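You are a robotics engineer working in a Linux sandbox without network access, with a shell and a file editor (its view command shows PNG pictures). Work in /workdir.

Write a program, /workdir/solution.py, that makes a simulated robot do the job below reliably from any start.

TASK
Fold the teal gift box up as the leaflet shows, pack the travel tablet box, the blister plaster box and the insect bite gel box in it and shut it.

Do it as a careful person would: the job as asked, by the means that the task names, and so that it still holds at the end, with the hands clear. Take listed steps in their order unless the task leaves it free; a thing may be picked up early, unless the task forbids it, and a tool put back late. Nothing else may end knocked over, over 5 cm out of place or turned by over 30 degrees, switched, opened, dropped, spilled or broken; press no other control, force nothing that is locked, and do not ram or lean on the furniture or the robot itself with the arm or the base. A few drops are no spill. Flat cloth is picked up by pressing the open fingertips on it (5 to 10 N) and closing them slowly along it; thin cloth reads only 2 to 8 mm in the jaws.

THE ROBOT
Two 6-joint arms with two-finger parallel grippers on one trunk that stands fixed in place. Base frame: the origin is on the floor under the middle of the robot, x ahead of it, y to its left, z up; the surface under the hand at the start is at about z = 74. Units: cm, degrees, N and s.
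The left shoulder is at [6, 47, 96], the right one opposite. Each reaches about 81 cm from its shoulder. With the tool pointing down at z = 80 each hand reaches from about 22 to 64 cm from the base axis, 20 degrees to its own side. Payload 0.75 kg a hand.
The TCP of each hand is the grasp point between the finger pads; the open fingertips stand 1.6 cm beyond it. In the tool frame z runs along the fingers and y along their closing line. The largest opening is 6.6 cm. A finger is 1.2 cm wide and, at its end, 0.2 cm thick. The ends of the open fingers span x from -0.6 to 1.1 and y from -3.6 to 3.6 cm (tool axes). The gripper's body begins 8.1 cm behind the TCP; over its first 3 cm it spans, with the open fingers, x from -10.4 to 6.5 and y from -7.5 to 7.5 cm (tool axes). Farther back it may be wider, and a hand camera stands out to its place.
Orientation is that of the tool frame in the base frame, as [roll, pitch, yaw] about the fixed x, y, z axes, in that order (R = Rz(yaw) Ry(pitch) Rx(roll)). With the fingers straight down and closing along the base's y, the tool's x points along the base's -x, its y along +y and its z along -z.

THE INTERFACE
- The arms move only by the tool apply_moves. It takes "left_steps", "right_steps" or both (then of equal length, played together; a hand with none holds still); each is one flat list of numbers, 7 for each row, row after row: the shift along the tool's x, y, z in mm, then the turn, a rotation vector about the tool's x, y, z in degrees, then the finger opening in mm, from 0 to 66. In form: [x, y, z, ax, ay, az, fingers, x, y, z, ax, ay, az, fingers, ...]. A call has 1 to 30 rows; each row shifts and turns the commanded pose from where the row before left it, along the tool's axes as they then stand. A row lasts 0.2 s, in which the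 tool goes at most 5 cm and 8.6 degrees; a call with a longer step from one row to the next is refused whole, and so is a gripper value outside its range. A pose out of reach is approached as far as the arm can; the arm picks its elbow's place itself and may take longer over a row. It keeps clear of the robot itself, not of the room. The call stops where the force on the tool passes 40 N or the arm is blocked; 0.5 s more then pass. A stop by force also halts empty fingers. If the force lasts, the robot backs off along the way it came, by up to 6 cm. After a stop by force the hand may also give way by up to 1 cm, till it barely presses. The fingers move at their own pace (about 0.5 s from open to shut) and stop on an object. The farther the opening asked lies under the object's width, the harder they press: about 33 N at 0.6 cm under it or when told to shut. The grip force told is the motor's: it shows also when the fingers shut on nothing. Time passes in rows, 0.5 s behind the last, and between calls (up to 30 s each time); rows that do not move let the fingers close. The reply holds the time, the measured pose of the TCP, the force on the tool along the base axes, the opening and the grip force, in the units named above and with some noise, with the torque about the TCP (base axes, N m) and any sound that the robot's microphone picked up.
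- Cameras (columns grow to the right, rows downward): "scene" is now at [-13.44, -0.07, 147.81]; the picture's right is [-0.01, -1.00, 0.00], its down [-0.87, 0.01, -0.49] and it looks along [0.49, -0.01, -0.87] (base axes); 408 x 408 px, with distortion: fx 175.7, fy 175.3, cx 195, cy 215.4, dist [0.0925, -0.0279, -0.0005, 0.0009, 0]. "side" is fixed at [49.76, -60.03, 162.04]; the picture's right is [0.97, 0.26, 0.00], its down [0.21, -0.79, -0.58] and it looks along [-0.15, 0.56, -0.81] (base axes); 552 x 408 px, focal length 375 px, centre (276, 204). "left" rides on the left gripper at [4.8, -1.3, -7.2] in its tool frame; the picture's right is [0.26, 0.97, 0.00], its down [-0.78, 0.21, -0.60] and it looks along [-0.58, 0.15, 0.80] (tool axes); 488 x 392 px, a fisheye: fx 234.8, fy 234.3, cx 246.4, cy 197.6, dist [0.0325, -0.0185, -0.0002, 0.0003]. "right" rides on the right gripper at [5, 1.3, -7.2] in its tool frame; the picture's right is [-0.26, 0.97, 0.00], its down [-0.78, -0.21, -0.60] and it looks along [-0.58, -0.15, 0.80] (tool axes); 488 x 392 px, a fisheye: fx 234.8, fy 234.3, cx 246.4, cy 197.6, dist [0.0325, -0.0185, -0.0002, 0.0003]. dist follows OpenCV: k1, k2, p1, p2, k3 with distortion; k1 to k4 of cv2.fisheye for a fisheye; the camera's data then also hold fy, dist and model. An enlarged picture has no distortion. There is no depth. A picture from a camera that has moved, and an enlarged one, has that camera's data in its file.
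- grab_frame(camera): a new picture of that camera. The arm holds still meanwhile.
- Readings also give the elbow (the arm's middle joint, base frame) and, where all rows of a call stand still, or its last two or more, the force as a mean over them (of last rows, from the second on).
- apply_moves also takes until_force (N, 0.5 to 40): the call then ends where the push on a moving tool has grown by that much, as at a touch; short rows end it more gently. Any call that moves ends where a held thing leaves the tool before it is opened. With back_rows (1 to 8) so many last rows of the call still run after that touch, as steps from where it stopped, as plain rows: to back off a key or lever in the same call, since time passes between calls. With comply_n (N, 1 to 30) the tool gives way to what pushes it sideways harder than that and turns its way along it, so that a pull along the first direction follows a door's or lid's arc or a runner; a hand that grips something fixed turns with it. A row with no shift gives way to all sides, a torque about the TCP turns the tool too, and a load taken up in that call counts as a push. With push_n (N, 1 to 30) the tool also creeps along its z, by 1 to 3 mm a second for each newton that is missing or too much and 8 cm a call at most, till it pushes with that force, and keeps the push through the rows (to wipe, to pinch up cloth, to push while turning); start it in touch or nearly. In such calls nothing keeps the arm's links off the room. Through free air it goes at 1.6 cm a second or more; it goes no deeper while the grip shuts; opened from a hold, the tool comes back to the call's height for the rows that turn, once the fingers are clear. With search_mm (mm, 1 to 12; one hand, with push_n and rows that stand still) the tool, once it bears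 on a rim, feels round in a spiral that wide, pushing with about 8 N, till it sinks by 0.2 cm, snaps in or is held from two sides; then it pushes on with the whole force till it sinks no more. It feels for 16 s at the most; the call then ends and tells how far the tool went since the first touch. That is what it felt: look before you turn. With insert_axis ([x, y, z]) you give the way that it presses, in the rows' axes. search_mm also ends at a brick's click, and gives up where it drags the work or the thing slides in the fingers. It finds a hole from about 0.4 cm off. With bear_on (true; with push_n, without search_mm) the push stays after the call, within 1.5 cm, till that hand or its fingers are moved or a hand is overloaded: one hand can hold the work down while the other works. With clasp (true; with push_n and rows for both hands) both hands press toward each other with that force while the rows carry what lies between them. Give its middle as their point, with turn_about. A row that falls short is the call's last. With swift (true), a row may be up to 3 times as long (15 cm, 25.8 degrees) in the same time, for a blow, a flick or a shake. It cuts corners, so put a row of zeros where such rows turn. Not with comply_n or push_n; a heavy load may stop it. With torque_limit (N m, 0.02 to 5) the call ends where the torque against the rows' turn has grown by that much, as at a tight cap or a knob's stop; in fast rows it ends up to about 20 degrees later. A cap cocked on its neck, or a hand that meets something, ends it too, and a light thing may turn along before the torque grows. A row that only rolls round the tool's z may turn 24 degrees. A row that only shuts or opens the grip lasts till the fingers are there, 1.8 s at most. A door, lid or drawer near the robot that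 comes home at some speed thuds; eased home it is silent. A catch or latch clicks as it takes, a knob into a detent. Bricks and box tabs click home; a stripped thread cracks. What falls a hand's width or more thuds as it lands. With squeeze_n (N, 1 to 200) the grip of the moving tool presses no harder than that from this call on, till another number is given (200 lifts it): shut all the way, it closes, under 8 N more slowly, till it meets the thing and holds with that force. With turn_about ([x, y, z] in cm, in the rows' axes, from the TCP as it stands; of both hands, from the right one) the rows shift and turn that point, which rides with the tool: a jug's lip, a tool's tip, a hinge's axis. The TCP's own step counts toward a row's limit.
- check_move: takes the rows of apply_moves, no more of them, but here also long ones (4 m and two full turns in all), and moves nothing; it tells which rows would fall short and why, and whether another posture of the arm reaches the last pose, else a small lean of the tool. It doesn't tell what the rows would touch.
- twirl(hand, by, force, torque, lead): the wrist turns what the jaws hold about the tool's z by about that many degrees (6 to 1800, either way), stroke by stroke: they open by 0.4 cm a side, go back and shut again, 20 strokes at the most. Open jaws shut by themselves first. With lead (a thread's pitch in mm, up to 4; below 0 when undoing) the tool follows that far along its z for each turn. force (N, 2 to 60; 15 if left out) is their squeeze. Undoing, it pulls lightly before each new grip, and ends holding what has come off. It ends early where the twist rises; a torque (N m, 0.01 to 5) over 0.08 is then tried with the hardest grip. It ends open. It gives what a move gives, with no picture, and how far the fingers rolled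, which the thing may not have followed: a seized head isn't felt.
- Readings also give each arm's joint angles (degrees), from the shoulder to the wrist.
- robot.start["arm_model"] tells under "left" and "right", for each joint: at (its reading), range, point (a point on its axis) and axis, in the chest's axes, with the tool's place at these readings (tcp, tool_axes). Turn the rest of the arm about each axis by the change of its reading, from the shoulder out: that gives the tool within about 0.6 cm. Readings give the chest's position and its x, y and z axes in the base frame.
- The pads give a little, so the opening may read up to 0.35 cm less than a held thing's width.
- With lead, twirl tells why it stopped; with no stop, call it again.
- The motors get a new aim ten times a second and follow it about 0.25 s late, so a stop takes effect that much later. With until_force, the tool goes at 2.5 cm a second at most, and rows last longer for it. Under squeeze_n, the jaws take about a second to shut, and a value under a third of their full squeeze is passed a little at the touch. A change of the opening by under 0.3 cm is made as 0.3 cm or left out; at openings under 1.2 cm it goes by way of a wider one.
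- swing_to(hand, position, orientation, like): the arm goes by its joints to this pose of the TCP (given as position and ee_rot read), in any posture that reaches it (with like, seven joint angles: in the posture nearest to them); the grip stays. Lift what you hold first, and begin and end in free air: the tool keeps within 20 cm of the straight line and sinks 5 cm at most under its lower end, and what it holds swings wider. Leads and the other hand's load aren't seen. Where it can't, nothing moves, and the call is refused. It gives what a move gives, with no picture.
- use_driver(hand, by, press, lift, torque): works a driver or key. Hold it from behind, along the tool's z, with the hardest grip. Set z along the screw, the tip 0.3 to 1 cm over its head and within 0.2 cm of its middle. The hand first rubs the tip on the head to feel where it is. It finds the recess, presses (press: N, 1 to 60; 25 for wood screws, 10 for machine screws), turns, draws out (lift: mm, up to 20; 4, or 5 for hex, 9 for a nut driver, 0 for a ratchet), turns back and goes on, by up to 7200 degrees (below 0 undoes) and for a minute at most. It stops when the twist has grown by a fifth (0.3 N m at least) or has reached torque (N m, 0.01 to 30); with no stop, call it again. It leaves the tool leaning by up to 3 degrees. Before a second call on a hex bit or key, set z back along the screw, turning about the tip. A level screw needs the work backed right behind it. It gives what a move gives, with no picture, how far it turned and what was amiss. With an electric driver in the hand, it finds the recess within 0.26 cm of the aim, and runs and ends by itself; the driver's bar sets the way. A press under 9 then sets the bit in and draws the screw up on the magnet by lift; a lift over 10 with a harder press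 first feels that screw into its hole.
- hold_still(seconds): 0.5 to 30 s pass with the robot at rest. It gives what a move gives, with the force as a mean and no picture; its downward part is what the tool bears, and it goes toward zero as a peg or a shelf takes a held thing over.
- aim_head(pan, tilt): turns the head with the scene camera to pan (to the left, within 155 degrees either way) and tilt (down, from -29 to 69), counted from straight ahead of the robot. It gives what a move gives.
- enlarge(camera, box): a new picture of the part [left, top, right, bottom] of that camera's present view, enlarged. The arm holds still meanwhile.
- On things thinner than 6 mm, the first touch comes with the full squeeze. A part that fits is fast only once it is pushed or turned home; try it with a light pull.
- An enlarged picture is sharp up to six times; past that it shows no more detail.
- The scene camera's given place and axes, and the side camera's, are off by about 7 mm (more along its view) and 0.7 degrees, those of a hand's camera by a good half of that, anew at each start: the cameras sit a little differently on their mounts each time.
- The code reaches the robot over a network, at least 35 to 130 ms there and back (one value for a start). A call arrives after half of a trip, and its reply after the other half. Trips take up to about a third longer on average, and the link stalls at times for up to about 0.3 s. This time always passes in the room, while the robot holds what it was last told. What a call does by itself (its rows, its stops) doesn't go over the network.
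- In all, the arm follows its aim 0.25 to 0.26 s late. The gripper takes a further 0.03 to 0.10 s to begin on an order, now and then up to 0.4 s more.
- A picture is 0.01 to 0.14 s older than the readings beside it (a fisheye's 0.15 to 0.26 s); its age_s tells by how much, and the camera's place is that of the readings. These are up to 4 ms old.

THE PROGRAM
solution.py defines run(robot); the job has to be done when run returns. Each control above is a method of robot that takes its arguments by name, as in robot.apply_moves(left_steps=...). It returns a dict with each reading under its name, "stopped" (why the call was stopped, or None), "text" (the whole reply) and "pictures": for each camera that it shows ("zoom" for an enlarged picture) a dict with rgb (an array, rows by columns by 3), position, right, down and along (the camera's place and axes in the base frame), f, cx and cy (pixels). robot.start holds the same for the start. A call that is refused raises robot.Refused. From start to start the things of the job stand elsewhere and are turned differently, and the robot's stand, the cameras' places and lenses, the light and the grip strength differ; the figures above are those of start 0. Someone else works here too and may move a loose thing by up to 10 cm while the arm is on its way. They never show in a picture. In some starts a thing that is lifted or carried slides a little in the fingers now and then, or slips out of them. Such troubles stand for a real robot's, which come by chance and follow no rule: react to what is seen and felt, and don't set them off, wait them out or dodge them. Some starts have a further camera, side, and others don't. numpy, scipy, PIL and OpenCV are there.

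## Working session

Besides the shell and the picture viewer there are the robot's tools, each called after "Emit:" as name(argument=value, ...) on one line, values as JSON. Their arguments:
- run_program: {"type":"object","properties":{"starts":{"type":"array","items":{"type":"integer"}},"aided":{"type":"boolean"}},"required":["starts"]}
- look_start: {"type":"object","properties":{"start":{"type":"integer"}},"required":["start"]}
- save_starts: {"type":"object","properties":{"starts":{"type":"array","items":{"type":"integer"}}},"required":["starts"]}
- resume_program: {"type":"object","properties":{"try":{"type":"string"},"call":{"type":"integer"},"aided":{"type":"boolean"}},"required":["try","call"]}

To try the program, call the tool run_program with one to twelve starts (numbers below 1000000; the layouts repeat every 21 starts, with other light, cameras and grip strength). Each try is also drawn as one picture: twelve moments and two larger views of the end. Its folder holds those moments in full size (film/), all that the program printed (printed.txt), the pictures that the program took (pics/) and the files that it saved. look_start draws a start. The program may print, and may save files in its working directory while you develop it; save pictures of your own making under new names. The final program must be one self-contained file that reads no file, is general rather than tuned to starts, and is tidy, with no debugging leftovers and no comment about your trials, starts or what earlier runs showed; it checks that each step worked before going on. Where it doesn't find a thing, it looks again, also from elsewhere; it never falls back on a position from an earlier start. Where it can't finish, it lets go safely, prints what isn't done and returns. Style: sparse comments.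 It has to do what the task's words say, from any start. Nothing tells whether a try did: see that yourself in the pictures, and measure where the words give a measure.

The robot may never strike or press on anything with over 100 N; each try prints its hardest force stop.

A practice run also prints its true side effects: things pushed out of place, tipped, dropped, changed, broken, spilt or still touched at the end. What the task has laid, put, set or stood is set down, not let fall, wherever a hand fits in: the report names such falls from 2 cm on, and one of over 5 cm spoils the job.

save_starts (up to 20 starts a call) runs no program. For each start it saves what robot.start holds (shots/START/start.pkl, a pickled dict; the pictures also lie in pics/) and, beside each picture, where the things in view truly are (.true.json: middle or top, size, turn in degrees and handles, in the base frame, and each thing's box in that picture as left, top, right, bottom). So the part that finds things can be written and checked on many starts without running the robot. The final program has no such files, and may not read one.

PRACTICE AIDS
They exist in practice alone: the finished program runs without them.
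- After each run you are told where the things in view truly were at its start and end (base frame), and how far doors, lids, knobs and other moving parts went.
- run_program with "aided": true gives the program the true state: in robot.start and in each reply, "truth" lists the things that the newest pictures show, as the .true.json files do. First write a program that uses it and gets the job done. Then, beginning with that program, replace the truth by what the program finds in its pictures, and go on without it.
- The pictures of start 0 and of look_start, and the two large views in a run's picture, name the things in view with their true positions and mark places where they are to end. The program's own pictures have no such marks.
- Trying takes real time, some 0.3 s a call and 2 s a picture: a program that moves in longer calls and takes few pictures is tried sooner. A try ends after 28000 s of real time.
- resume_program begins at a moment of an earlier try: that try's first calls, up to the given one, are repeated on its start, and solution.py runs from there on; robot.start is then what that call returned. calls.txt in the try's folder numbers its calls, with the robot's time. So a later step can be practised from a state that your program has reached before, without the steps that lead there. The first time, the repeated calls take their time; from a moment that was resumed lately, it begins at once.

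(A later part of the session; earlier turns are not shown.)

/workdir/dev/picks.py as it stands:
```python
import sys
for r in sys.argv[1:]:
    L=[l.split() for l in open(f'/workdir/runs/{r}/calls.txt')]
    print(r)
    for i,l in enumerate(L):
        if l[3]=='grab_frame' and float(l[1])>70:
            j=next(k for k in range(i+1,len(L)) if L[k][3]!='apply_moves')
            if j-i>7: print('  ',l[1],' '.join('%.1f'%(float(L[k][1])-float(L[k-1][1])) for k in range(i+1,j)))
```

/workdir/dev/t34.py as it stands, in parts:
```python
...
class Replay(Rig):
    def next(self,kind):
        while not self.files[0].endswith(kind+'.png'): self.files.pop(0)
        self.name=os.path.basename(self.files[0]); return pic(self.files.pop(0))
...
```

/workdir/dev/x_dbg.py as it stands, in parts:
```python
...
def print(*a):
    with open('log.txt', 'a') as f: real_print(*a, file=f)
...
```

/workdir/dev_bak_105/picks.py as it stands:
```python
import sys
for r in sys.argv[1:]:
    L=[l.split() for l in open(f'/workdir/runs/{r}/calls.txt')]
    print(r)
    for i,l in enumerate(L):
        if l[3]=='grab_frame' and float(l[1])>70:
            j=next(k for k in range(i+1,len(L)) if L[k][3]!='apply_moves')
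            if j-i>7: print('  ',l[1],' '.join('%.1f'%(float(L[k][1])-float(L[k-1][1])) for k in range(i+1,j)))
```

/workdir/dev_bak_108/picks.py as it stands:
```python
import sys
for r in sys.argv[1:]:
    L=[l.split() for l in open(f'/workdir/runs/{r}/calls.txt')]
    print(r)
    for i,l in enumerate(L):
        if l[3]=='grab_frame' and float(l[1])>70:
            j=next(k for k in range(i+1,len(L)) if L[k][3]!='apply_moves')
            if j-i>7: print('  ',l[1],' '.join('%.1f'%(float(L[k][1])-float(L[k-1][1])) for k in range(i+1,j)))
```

View /workdir/runs/110_start8414/film.png

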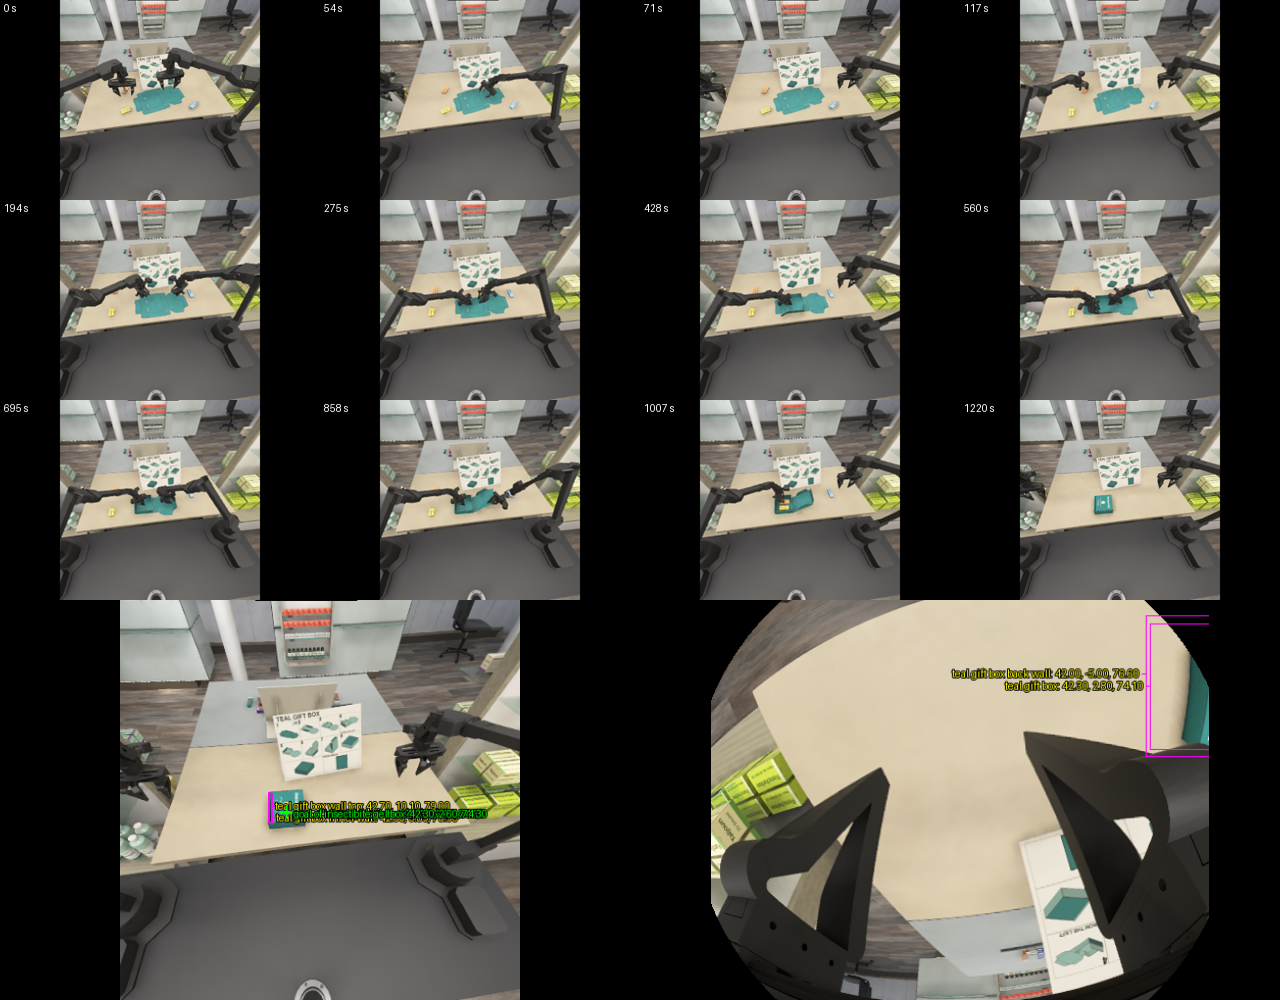

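```bash
cd /workdir && python3 dev/picks.py 109_start8404 109_start8419 110_start8401 110_start8403 110_start8414 110_start8408 2>&1 | head -80; sed -n 1560,1720p solution.py
```

```text
109_start8404
   74.6 1.6 1.0 1.6 1.4 1.1 1.2 1.7 5.0
   127.6 1.8 1.0 1.0 1.6 1.3 1.2 1.2 1.6 3.4
   160.2 1.7 1.6 1.3 1.5 1.2 1.7 3.5
   930.4 1.7 0.9 1.7 1.4 1.2 1.2 2.0 4.5
   968.0 1.6 1.0 1.0 1.6 1.5 1.2 1.2 2.0 4.6
   1055.7 1.6 1.0 1.0 1.0 1.9 2.4 1.2 1.2 2.8 1.8 5.2 1.0
   1092.3 1.7 1.6 2.4 1.2 1.2 3.0 5.2 1.1
109_start8419
   70.1 1.6 1.0 1.0 1.5 2.6 1.2 1.2 1.1 1.6 2.4 3.4
   94.0 1.7 1.6 1.2 1.2 1.1 1.6 3.4
   854.6 1.6 1.6 1.2 1.1 1.2 2.0 4.4
   891.0 1.6 1.0 0.9 1.0 1.6 1.5 1.1 1.2 2.0 4.0
   979.1 1.6 1.0 1.5 1.8 1.4 1.2 2.9 4.8
110_start8401
   70.5 1.5 1.0 1.0 1.0 1.5 1.2 1.4 1.2 1.5 2.2
   855.1 1.6 1.0 0.9 1.0 1.5 1.2 1.1 1.1 2.0 5.6 0.9
   896.8 1.5 1.0 1.5 1.2 1.1 1.2 1.9 4.6 1.0
   983.9 1.6 1.5 2.1 1.6 1.2 1.1 1.6 2.3 3.4
   1005.5 1.6 1.5 1.2 1.3 1.2 3.0 4.7
110_start8403
   826.5 1.7 1.1 1.0 1.0 1.7 1.2 1.4 1.2 1.2 1.2 1.6 2.4 4.7
   854.7 1.6 1.0 1.0 1.1 1.6 1.2 1.2 1.2 2.0 4.7 1.0
   897.4 1.6 1.1 1.0 1.0 1.6 1.5 1.3 1.2 2.0 4.8
   988.7 1.6 1.1 1.6 1.4 1.4 1.2 3.0 4.7 1.1
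110_start8414
   76.4 1.7 1.1 1.0 1.0 1.7 1.5 1.4 1.3 1.6 3.5
   111.9 1.8 1.1 1.0 1.1 1.6 1.3 1.2 1.2 1.7 2.3
   148.2 1.7 1.0 1.1 1.0 1.6 1.9 1.2 1.2 1.7 3.7
   916.4 1.7 1.0 1.1 1.6 1.4 2.6 1.2 1.2 1.7 2.4 2.8
   940.7 1.7 1.1 1.6 1.3 1.2 1.3 2.0 4.7
   981.7 1.7 1.0 1.1 1.0 1.6 1.3 1.2 1.2 2.1 4.6
   1073.0 1.7 1.1 1.0 1.0 1.7 2.8 1.3 3.0 5.3 1.0
110_start8408
   72.5 1.6 1.0 1.5 1.2 1.2 1.2 1.1 1.6 4.6
   809.9 1.6 1.0 1.5 2.0 1.2 1.9 4.6
   846.7 1.6 1.0 1.5 1.4 1.1 1.2 1.9 5.4
   932.4 1.6 1.5 1.2 1.2 1.1 1.1 3.0 5.2 0.9
    """Jaws across a carton that lies along that axis, the hand leaning back toward the axis."""
    return Pose(point + Z * (0.55 + 0.49 * abs(sin(lean))), tool_frame(-Z * cos(lean) - axis * sin(lean), axis), width)


def graspable(arm, point, axis, lean):
    pose = gripping(point, axis, lean, 6.6)
    return arm.reaches(pose, 3) and arm.reaches(pose.moved(7 * Z), 3)


class Packer:
    """The moves that shift the cartons."""

    def nearer_arm(self, carton):
        return min(self.rig.arms.values(), key=lambda a: np.linalg.norm(a.shoulder - carton.c))

    def grasp(self, arm, carton, leans):
        axes = sorted((carton.axis, -carton.axis), key=lambda a: a @ (carton.c - arm.shoulder))
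        return next(((a, lean) for lean in leans for a in axes if graspable(arm, carton.c, a, lean)), None)

    def draw_in(self, arm, carton):
        """Slides a carton to an easier reach with a fingertip on its top."""
        top = carton.c + Z * carton.size[2]
        way = (arm.shoulder - top) * [1, 1, 0]
        way *= np.clip(np.linalg.norm(way) - 52, -8, 12) / np.linalg.norm(way)
        strokes = (track(arm, [top + 0.6 * unit(way) + t * way for t in np.linspace(0, share, 4)], margin)
                   for margin in (6, 2) for share in (1, 0.6, 0.3))
        poses = next(filter(None, strokes), None)
        if not poses:
            raise Failed('the %s is out of reach' % carton.name)
        self.hover(arm, poses[0].moved(width=6.6), 8)
        self.confirm_carton(arm, carton)
        self.rub({arm: poses}, 7)

    def pick(self, arm, carton, axis, lean):
        rig = self.rig
        for limit in (6, 2):
            self.hover(arm, gripping(carton.c, axis, lean, 6.6), 8)
            if self.confirm_carton(arm, carton, limit) < 2:
                break
        width = carton.size[1] + 1.4 if np.linalg.norm(carton.c - self.box.c) < 8 else 6.6
        pose = gripping(carton.c, carton.axis * np.sign(carton.axis @ axis), lean, width)
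        rig.go(arm, pose.moved(2.5 * Z), learn=True)
        rig.settle(arm)
        rig.go(arm, pose, step=0.6, learn=True)
        for _ in range(5):
            before = arm.width
            rig.go(arm, *[pose.moved(width=0)] * 3, step=0.5, squeeze_n=10)
            if before - arm.width < 0.1:
                break
        self.check_grip(arm, carton)
        self.carrying = arm, pose

    def check_grip(self, arm, carton):
        if not 1.2 < arm.width < carton.size[1] + 0.4:
            self.carrying = None
            raise Stopped('the %s is not in the jaws' % carton.name)

    def set_down(self, arm, pose):
        rig, pose = self.rig, pose.moved(width=0)
        rig.go(arm, pose, pose.moved(force=-2 * Z), step=0.6)
        self.carrying = None
        loose = pose.moved(width=arm.width + 0.7)
        rig.go(arm, loose, loose, loose, loose.moved(2.5 * Z), step=0.6, squeeze_n=200)

    def put(self, arm, carton, point, axis, lean, height):
        rig, pose = self.rig, gripping(point, axis, lean, 0)
        self.hover(arm, pose, height)
        self.check_grip(arm, carton)
        self.glance()
        rig.go(arm, pose.moved(2.5 * Z), learn=True)
        rig.settle(arm)
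        self.check_grip(arm, carton)
        carton.c, carton.axis = point, axis
        self.set_down(arm, pose)

    def spread(self, arm):
        """Pushes two packed cartons apart with both fingertips, which also squares them."""
        def between(u):
            return Crease(self.box, (u, 0.3), (0, -1), (1, 0), 12, 1).pose((0, 0.9), 0, 5, 0)

        self.approach(arm, between(self.gap), above=2.5)
        self.rig.go(arm, *map(between, (self.gap, -1.55, -1.55, 1.85, 1.85, 0)), step=0.5)

    def draw_off(self, arm, side):
        """Slides a packed carton inward with one fingertip while the other holds the side wall back."""
        crease = self.side_crease(side, 0.3, -25, 1)

        def opened(reach, press):
            return crease.span((-reach, 2.05), (-1.3, 2.6), (0, -press))

        self.approach(arm, opened(2.9, 0), above=4)
        self.rig.go(arm, opened(2.9, 0), opened(2.9, 8), step=0.5)
        self.rig.go(arm, *[opened(reach, 8) for reach in np.linspace(2.9, 4.9, 6)], step=0.5)


# ---------------------------------------------------------------- the job

SIDES = [('side', s) for s in (-1, 1)]
EARS = [('ear', s, e) for e in (1, -1) for s in (-1, 1)]


def beyond(outline, points):
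    return min(-cv2.pointPolygonTest(outline, p[:2].tolist(), True) for p in points)


class Job(Folder, Packer, Eyes):
    def __init__(self, robot):
        self.rig = Rig(robot)
        self.cartons = [Carton('travel tablet box', (8.5, 4.0, 1.8), -93),
                        Carton('blister plaster box', (9.0, 4.2, 1.7), -46),
                        Carton('insect bite gel box', (10.0, 3.0, 2.0), 131)]
        self.head_shift, self.head_turn = np.zeros(3), np.eye(3)
        self.holder = self.carrying = None
        self.pressed = self.flush = False
        self.gap = self.gap_width = 0
        self.free, self.crowded, self.attempt = [], [], 0

    def until(self, done, step, what, tries=5, look=None):
        """Repeats a step until a fresh look shows that it has worked."""
        for self.attempt in range(tries):
            if done():
                return
            try:
                step()
                self.park(*self.idle())
            except Failed as trouble:
                print('Trouble in %s: %s' % (what, trouble))
                if not self.back_off():
                    raise Failed('getting the hands clear')
            (look or self.look)()
        if not done():
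            raise Failed(what)

    def idle(self):
        return [a for a in self.rig.arms.values() if a is not self.holder]

    def back_off(self):
        """After a broken-off move: sets down what is carried, lets go and takes the free hands away."""
        if self.holder and not self.holder.aim.force.any():
            self.holder = None
        for attempt in range(4):
            try:
                if self.carrying and not attempt:
                    arm, pose = self.carrying
                    self.hover(arm, pose, max(8, arm.aim.tip[2] - TABLE))
                    self.set_down(arm, pose)
                self.carrying = None
                for arm in self.idle():
                    if arm.aim is not arm.park:
                        arm.aim = arm.pose().moved(width=min(arm.width + 1.2, 6.6))
                        self.rig.go(arm, arm.aim, arm.aim, arm.aim.moved(-1.5 * attempt * arm.aim.R[:, 2]), squeeze_n=200)
                self.park(*self.idle())
                return True
            except Failed as trouble:
                print('Trouble in backing off: %s' % trouble)
        return False

    def station(self, y):
        x = np.clip(self.table.edge + 8.9, 42, 44.5)
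        return vec(x, self.box.flip * (y + np.sign(y) * 0.45 * (x - 42)), TABLE)
```

```bash
cd /workdir && ls runs/109_start8404/pics | tail -40 | tr '\n' ' '; echo; cat runs/109_start8404/pics/$(ls runs/109_start8404/pics | grep json | tail -1); echo; awk '$2>1045 && $2<1115' runs/109_start8404/calls.txt | tr '\n' ';'; grep -n "def confirm_carton" -A28 solution.py
```

```text
558_zoom.json 558_zoom.png 559_zoom.json 559_zoom.png 562_left.json 562_left.png 567_zoom.json 567_zoom.png 573_zoom.json 573_zoom.png 577_left.json 577_left.png 580_zoom.json 580_zoom.png 583_right.json 583_right.png 600_zoom.json 600_zoom.png 601_zoom.json 601_zoom.png 604_right.json 604_right.png 614_zoom.json 614_zoom.png 625_zoom.json 625_zoom.png 626_zoom.json 626_zoom.png 627_zoom.json 627_zoom.png 630_left.json 630_left.png 635_zoom.json 635_zoom.png 661_zoom.json 661_zoom.png 665_zoom.json 665_zoom.png 672_zoom.json 672_zoom.png 
{"position": [-13.45, -0.65, 148.45], "right": [-0.089, -0.996, 0.0], "down": [-0.8477, 0.0757, -0.525], "along": [0.5229, -0.0467, -0.8511], "f": 774.4, "cx": 220.2, "cy": 284.3, "age_s": 0.107}
523 1046.0 s apply_moves;524 1050.6 s apply_moves;525 1050.7 s enlarge;526 1052.2 s apply_moves;527 1055.6 s apply_moves;528 1055.7 s grab_frame;529 1057.3 s apply_moves;530 1058.3 s apply_moves;531 1059.3 s apply_moves;532 1060.3 s apply_moves;533 1062.2 s apply_moves;534 1064.6 s apply_moves;535 1065.8 s apply_moves;536 1067.0 s apply_moves;537 1069.8 s apply_moves;538 1071.6 s apply_moves;539 1076.8 s apply_moves;540 1077.8 s apply_moves;541 1078.7 s swing_to;542 1080.3 s apply_moves;543 1081.7 s apply_moves;544 1086.9 s apply_moves;545 1087.0 s enlarge;546 1087.4 s enlarge;547 1088.8 s apply_moves;548 1092.2 s apply_moves;549 1092.3 s grab_frame;550 1094.0 s apply_moves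;551 1095.6 s apply_moves;552 1098.0 s apply_moves;553 1099.2 s apply_moves;554 1100.4 s apply_moves;555 1103.4 s apply_moves;556 1108.6 s apply_moves;557 1109.7 s apply_moves;558 1109.7 s enlarge;559 1112.2 s apply_moves;560 1113.2 s apply_moves;561 1114.2 s apply_moves;977:    def confirm_carton(self, arm, carton, limit=2):
978-        """Finds a carton with the hand that hovers over it; returns how far it lies from where it was thought to."""
979-        old, view = carton.c, self.wrist(arm)
980-        if not (fit_carton(view, carton, old, 12, self.table) or trace_carton(view, carton)):
981-            raise Stopped('the %s is not seen under the hand' % carton.name)
982-        if np.linalg.norm(old - carton.c) > limit:
983-            raise Stopped('the %s has moved' % carton.name)
984-        return np.linalg.norm(old - carton.c)
985-
986-    def survey(self, arm):
987-        """Pictures of the blank from that hand, each with the camera pose that it shows."""
988-        side, shots, tips = np.sign(arm.shoulder[1]), [], []
989-        for dx, dy, height, tilt_x, tilt_y, turn in SURVEY:
990-            down = vec(np.tan(np.radians(tilt_x)), -side * np.tan(np.radians(tilt_y)), -1)
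991-            pose = Pose(self.box.at(0, 4, height) + [dx, side * (dy + 3), 0], tool_frame(down, rot(Z * turn * side) @ -X), 6.6)
992-            self.rig.travel((arm, within_reach(arm, pose, 3)))
993-            view = self.view(arm.name)
994-            camera = camera_in_tool(view, arm.reading)
995-            tips += [(*ray, camera) for ray in fingertip_rays(view, arm.reading, arm.width)]
996-            found = fit_flat(view, self.box, 45, (1.5, 3))
997-            if found:
998-                shots.append((arm.q, camera, *found))
999-        self.park(arm)
1000-        return shots, tips
1001-
1002-    def setup(self):
1003-        """Finds the table and the blank, and measures the errors of the arms and the head against the blank."""
1004-        rig = self.rig
1005-        self.gains = {camera: white_balance(View(picture)) for camera, picture in rig.last['pictures'].items()}
```

```bash
cd /workdir && cat > dev/incident.py <<'E'
import sys,os,cv2,numpy as np
ev=[('109_start8404',1055.7),('109_start8419',70.1),('110_start8401',983.9),('110_start8403',826.5),('110_start8414',916.4)]
rows=[]
for r,t in ev:
    L=[l.split() for l in open(f'runs/{r}/calls.txt')]
    P=[l for l in L if l[3] in('grab_frame','enlarge')]
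    F=sorted(f for f in os.listdir(f'runs/{r}/pics') if f.endswith('png'))
    F=F[len(F)-len(P):] if len(F)>=len(P) else [None]*(len(P)-len(F))+F
    i=next(k for k,l in enumerate(P) if l[3]=='grab_frame' and abs(float(l[1])-t)<.05)
    j=next(k for k in range(i+1,len(P)) if P[k][3]=='grab_frame')
    print(r,len(P),len(F),[(P[k][1],P[k][3],F[k]) for k in range(i-1,j+1)])
    ims=[]
    for k in (i-1,i,j-1,j):
        im=cv2.resize(cv2.imread(f'runs/{r}/pics/{F[k]}'),(360,290)) if F[k] else np.zeros((290,360,3),np.uint8)
        cv2.putText(im,f'{r[-4:]} {P[k][1]}s',(4,16),0,.55,(0,0,255),2); ims.append(im)
    rows.append(np.hstack(ims))
cv2.imwrite('v/incidents_110.png',np.vstack(rows))
E
python3 dev/incident.py
```

```text
109_start8404 97 97 [('1050.7', 'enlarge', '580_zoom.png'), ('1055.7', 'grab_frame', '583_right.png'), ('1087.0', 'enlarge', '600_zoom.png'), ('1087.4', 'enlarge', '601_zoom.png'), ('1092.3', 'grab_frame', '604_right.png')]
109_start8419 87 87 [('64.9', 'enlarge', '053_zoom.png'), ('70.1', 'grab_frame', '057_left.png'), ('88.7', 'enlarge', '072_zoom.png'), ('88.9', 'enlarge', '073_zoom.png'), ('94.0', 'grab_frame', '077_left.png')]
110_start8401 88 88 [('979.1', 'enlarge', '550_zoom.png'), ('983.9', 'grab_frame', '554_right.png'), ('1000.3', 'enlarge', '564_zoom.png'), ('1000.7', 'enlarge', '565_zoom.png'), ('1005.5', 'grab_frame', '568_right.png')]
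110_start8403 83 83 [('820.3', 'enlarge', '435_zoom.png'), ('826.5', 'grab_frame', '438_left.png'), ('848.0', 'enlarge', '452_zoom.png'), ('848.4', 'enlarge', '453_zoom.png'), ('854.7', 'grab_frame', '456_left.png')]
110_start8414 93 93 [('911.3', 'enlarge', '500_zoom.png'), ('916.4', 'grab_frame', '503_left.png'), ('935.3', 'enlarge', '515_zoom.png'), ('935.6', 'enlarge', '516_zoom.png'), ('940.7', 'grab_frame', '519_left.png')]
```

View /workdir/v/incidents_110.png

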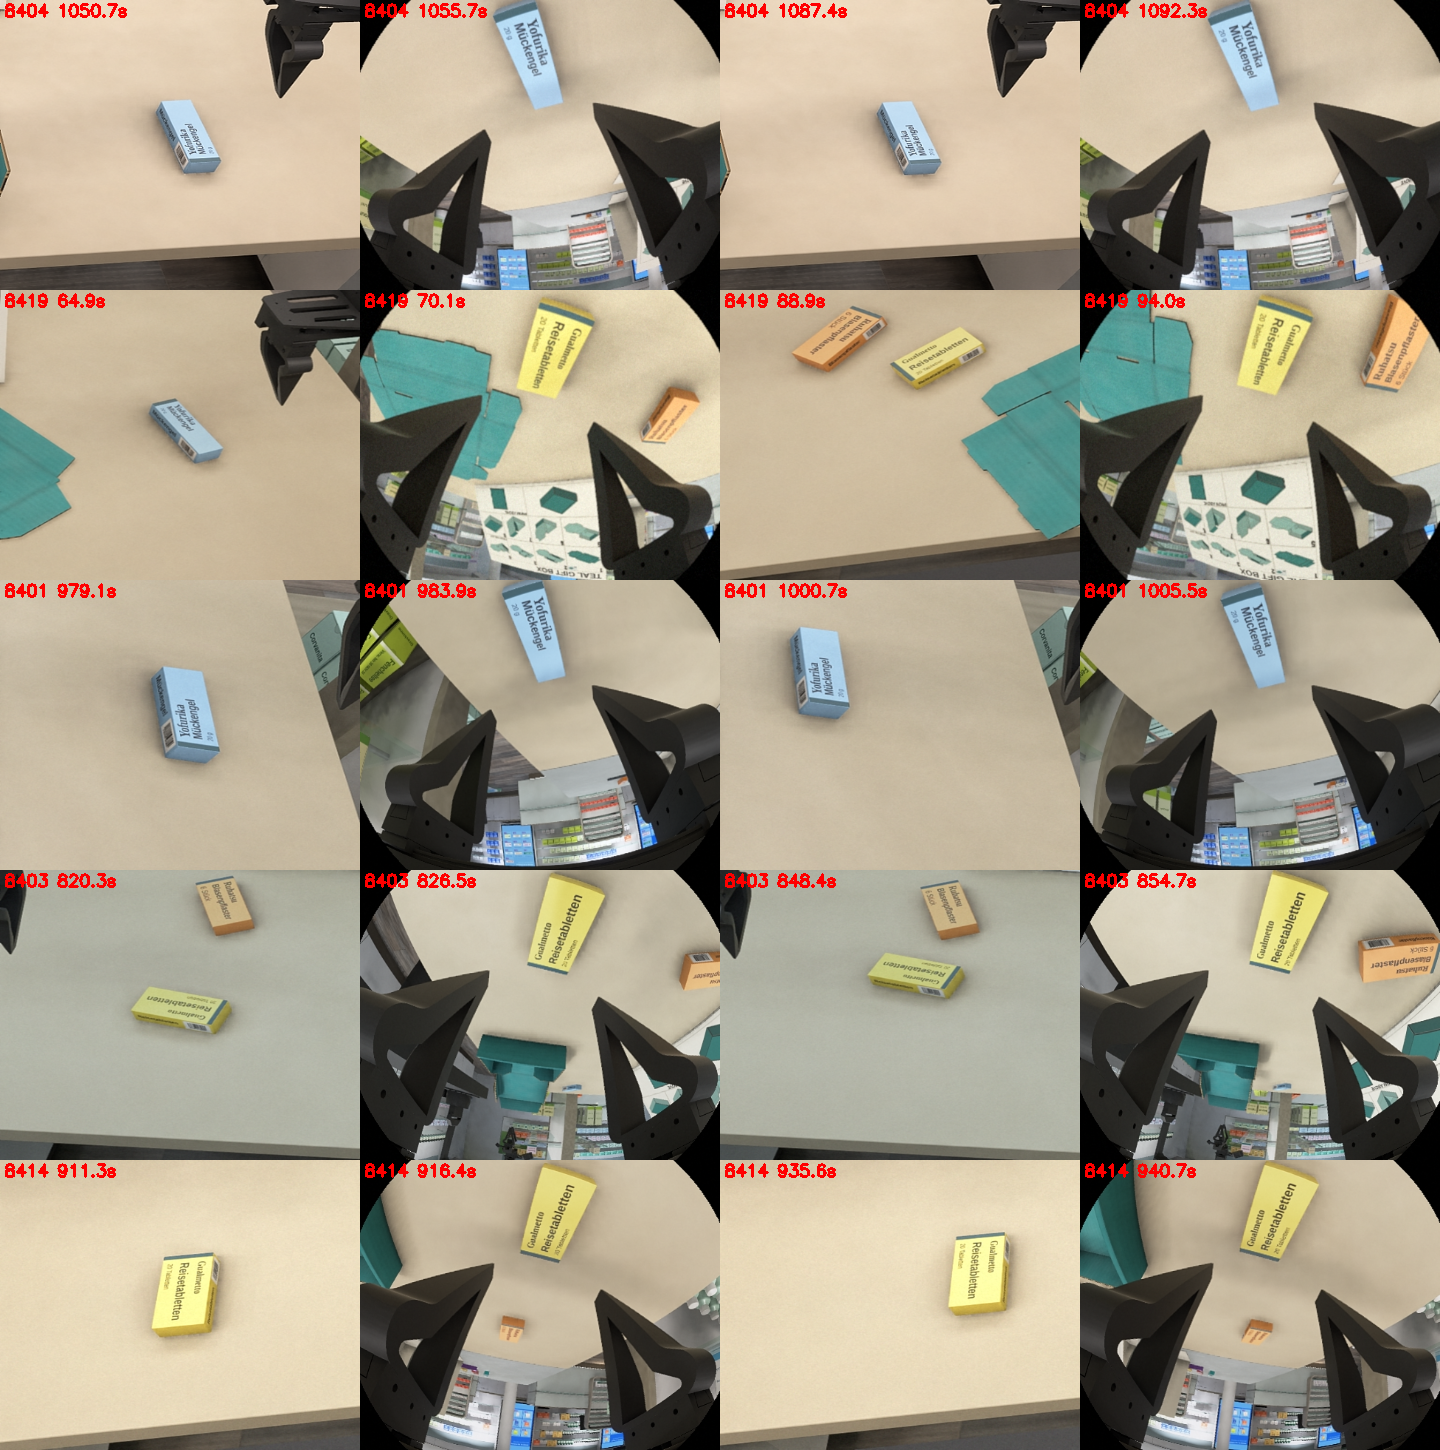

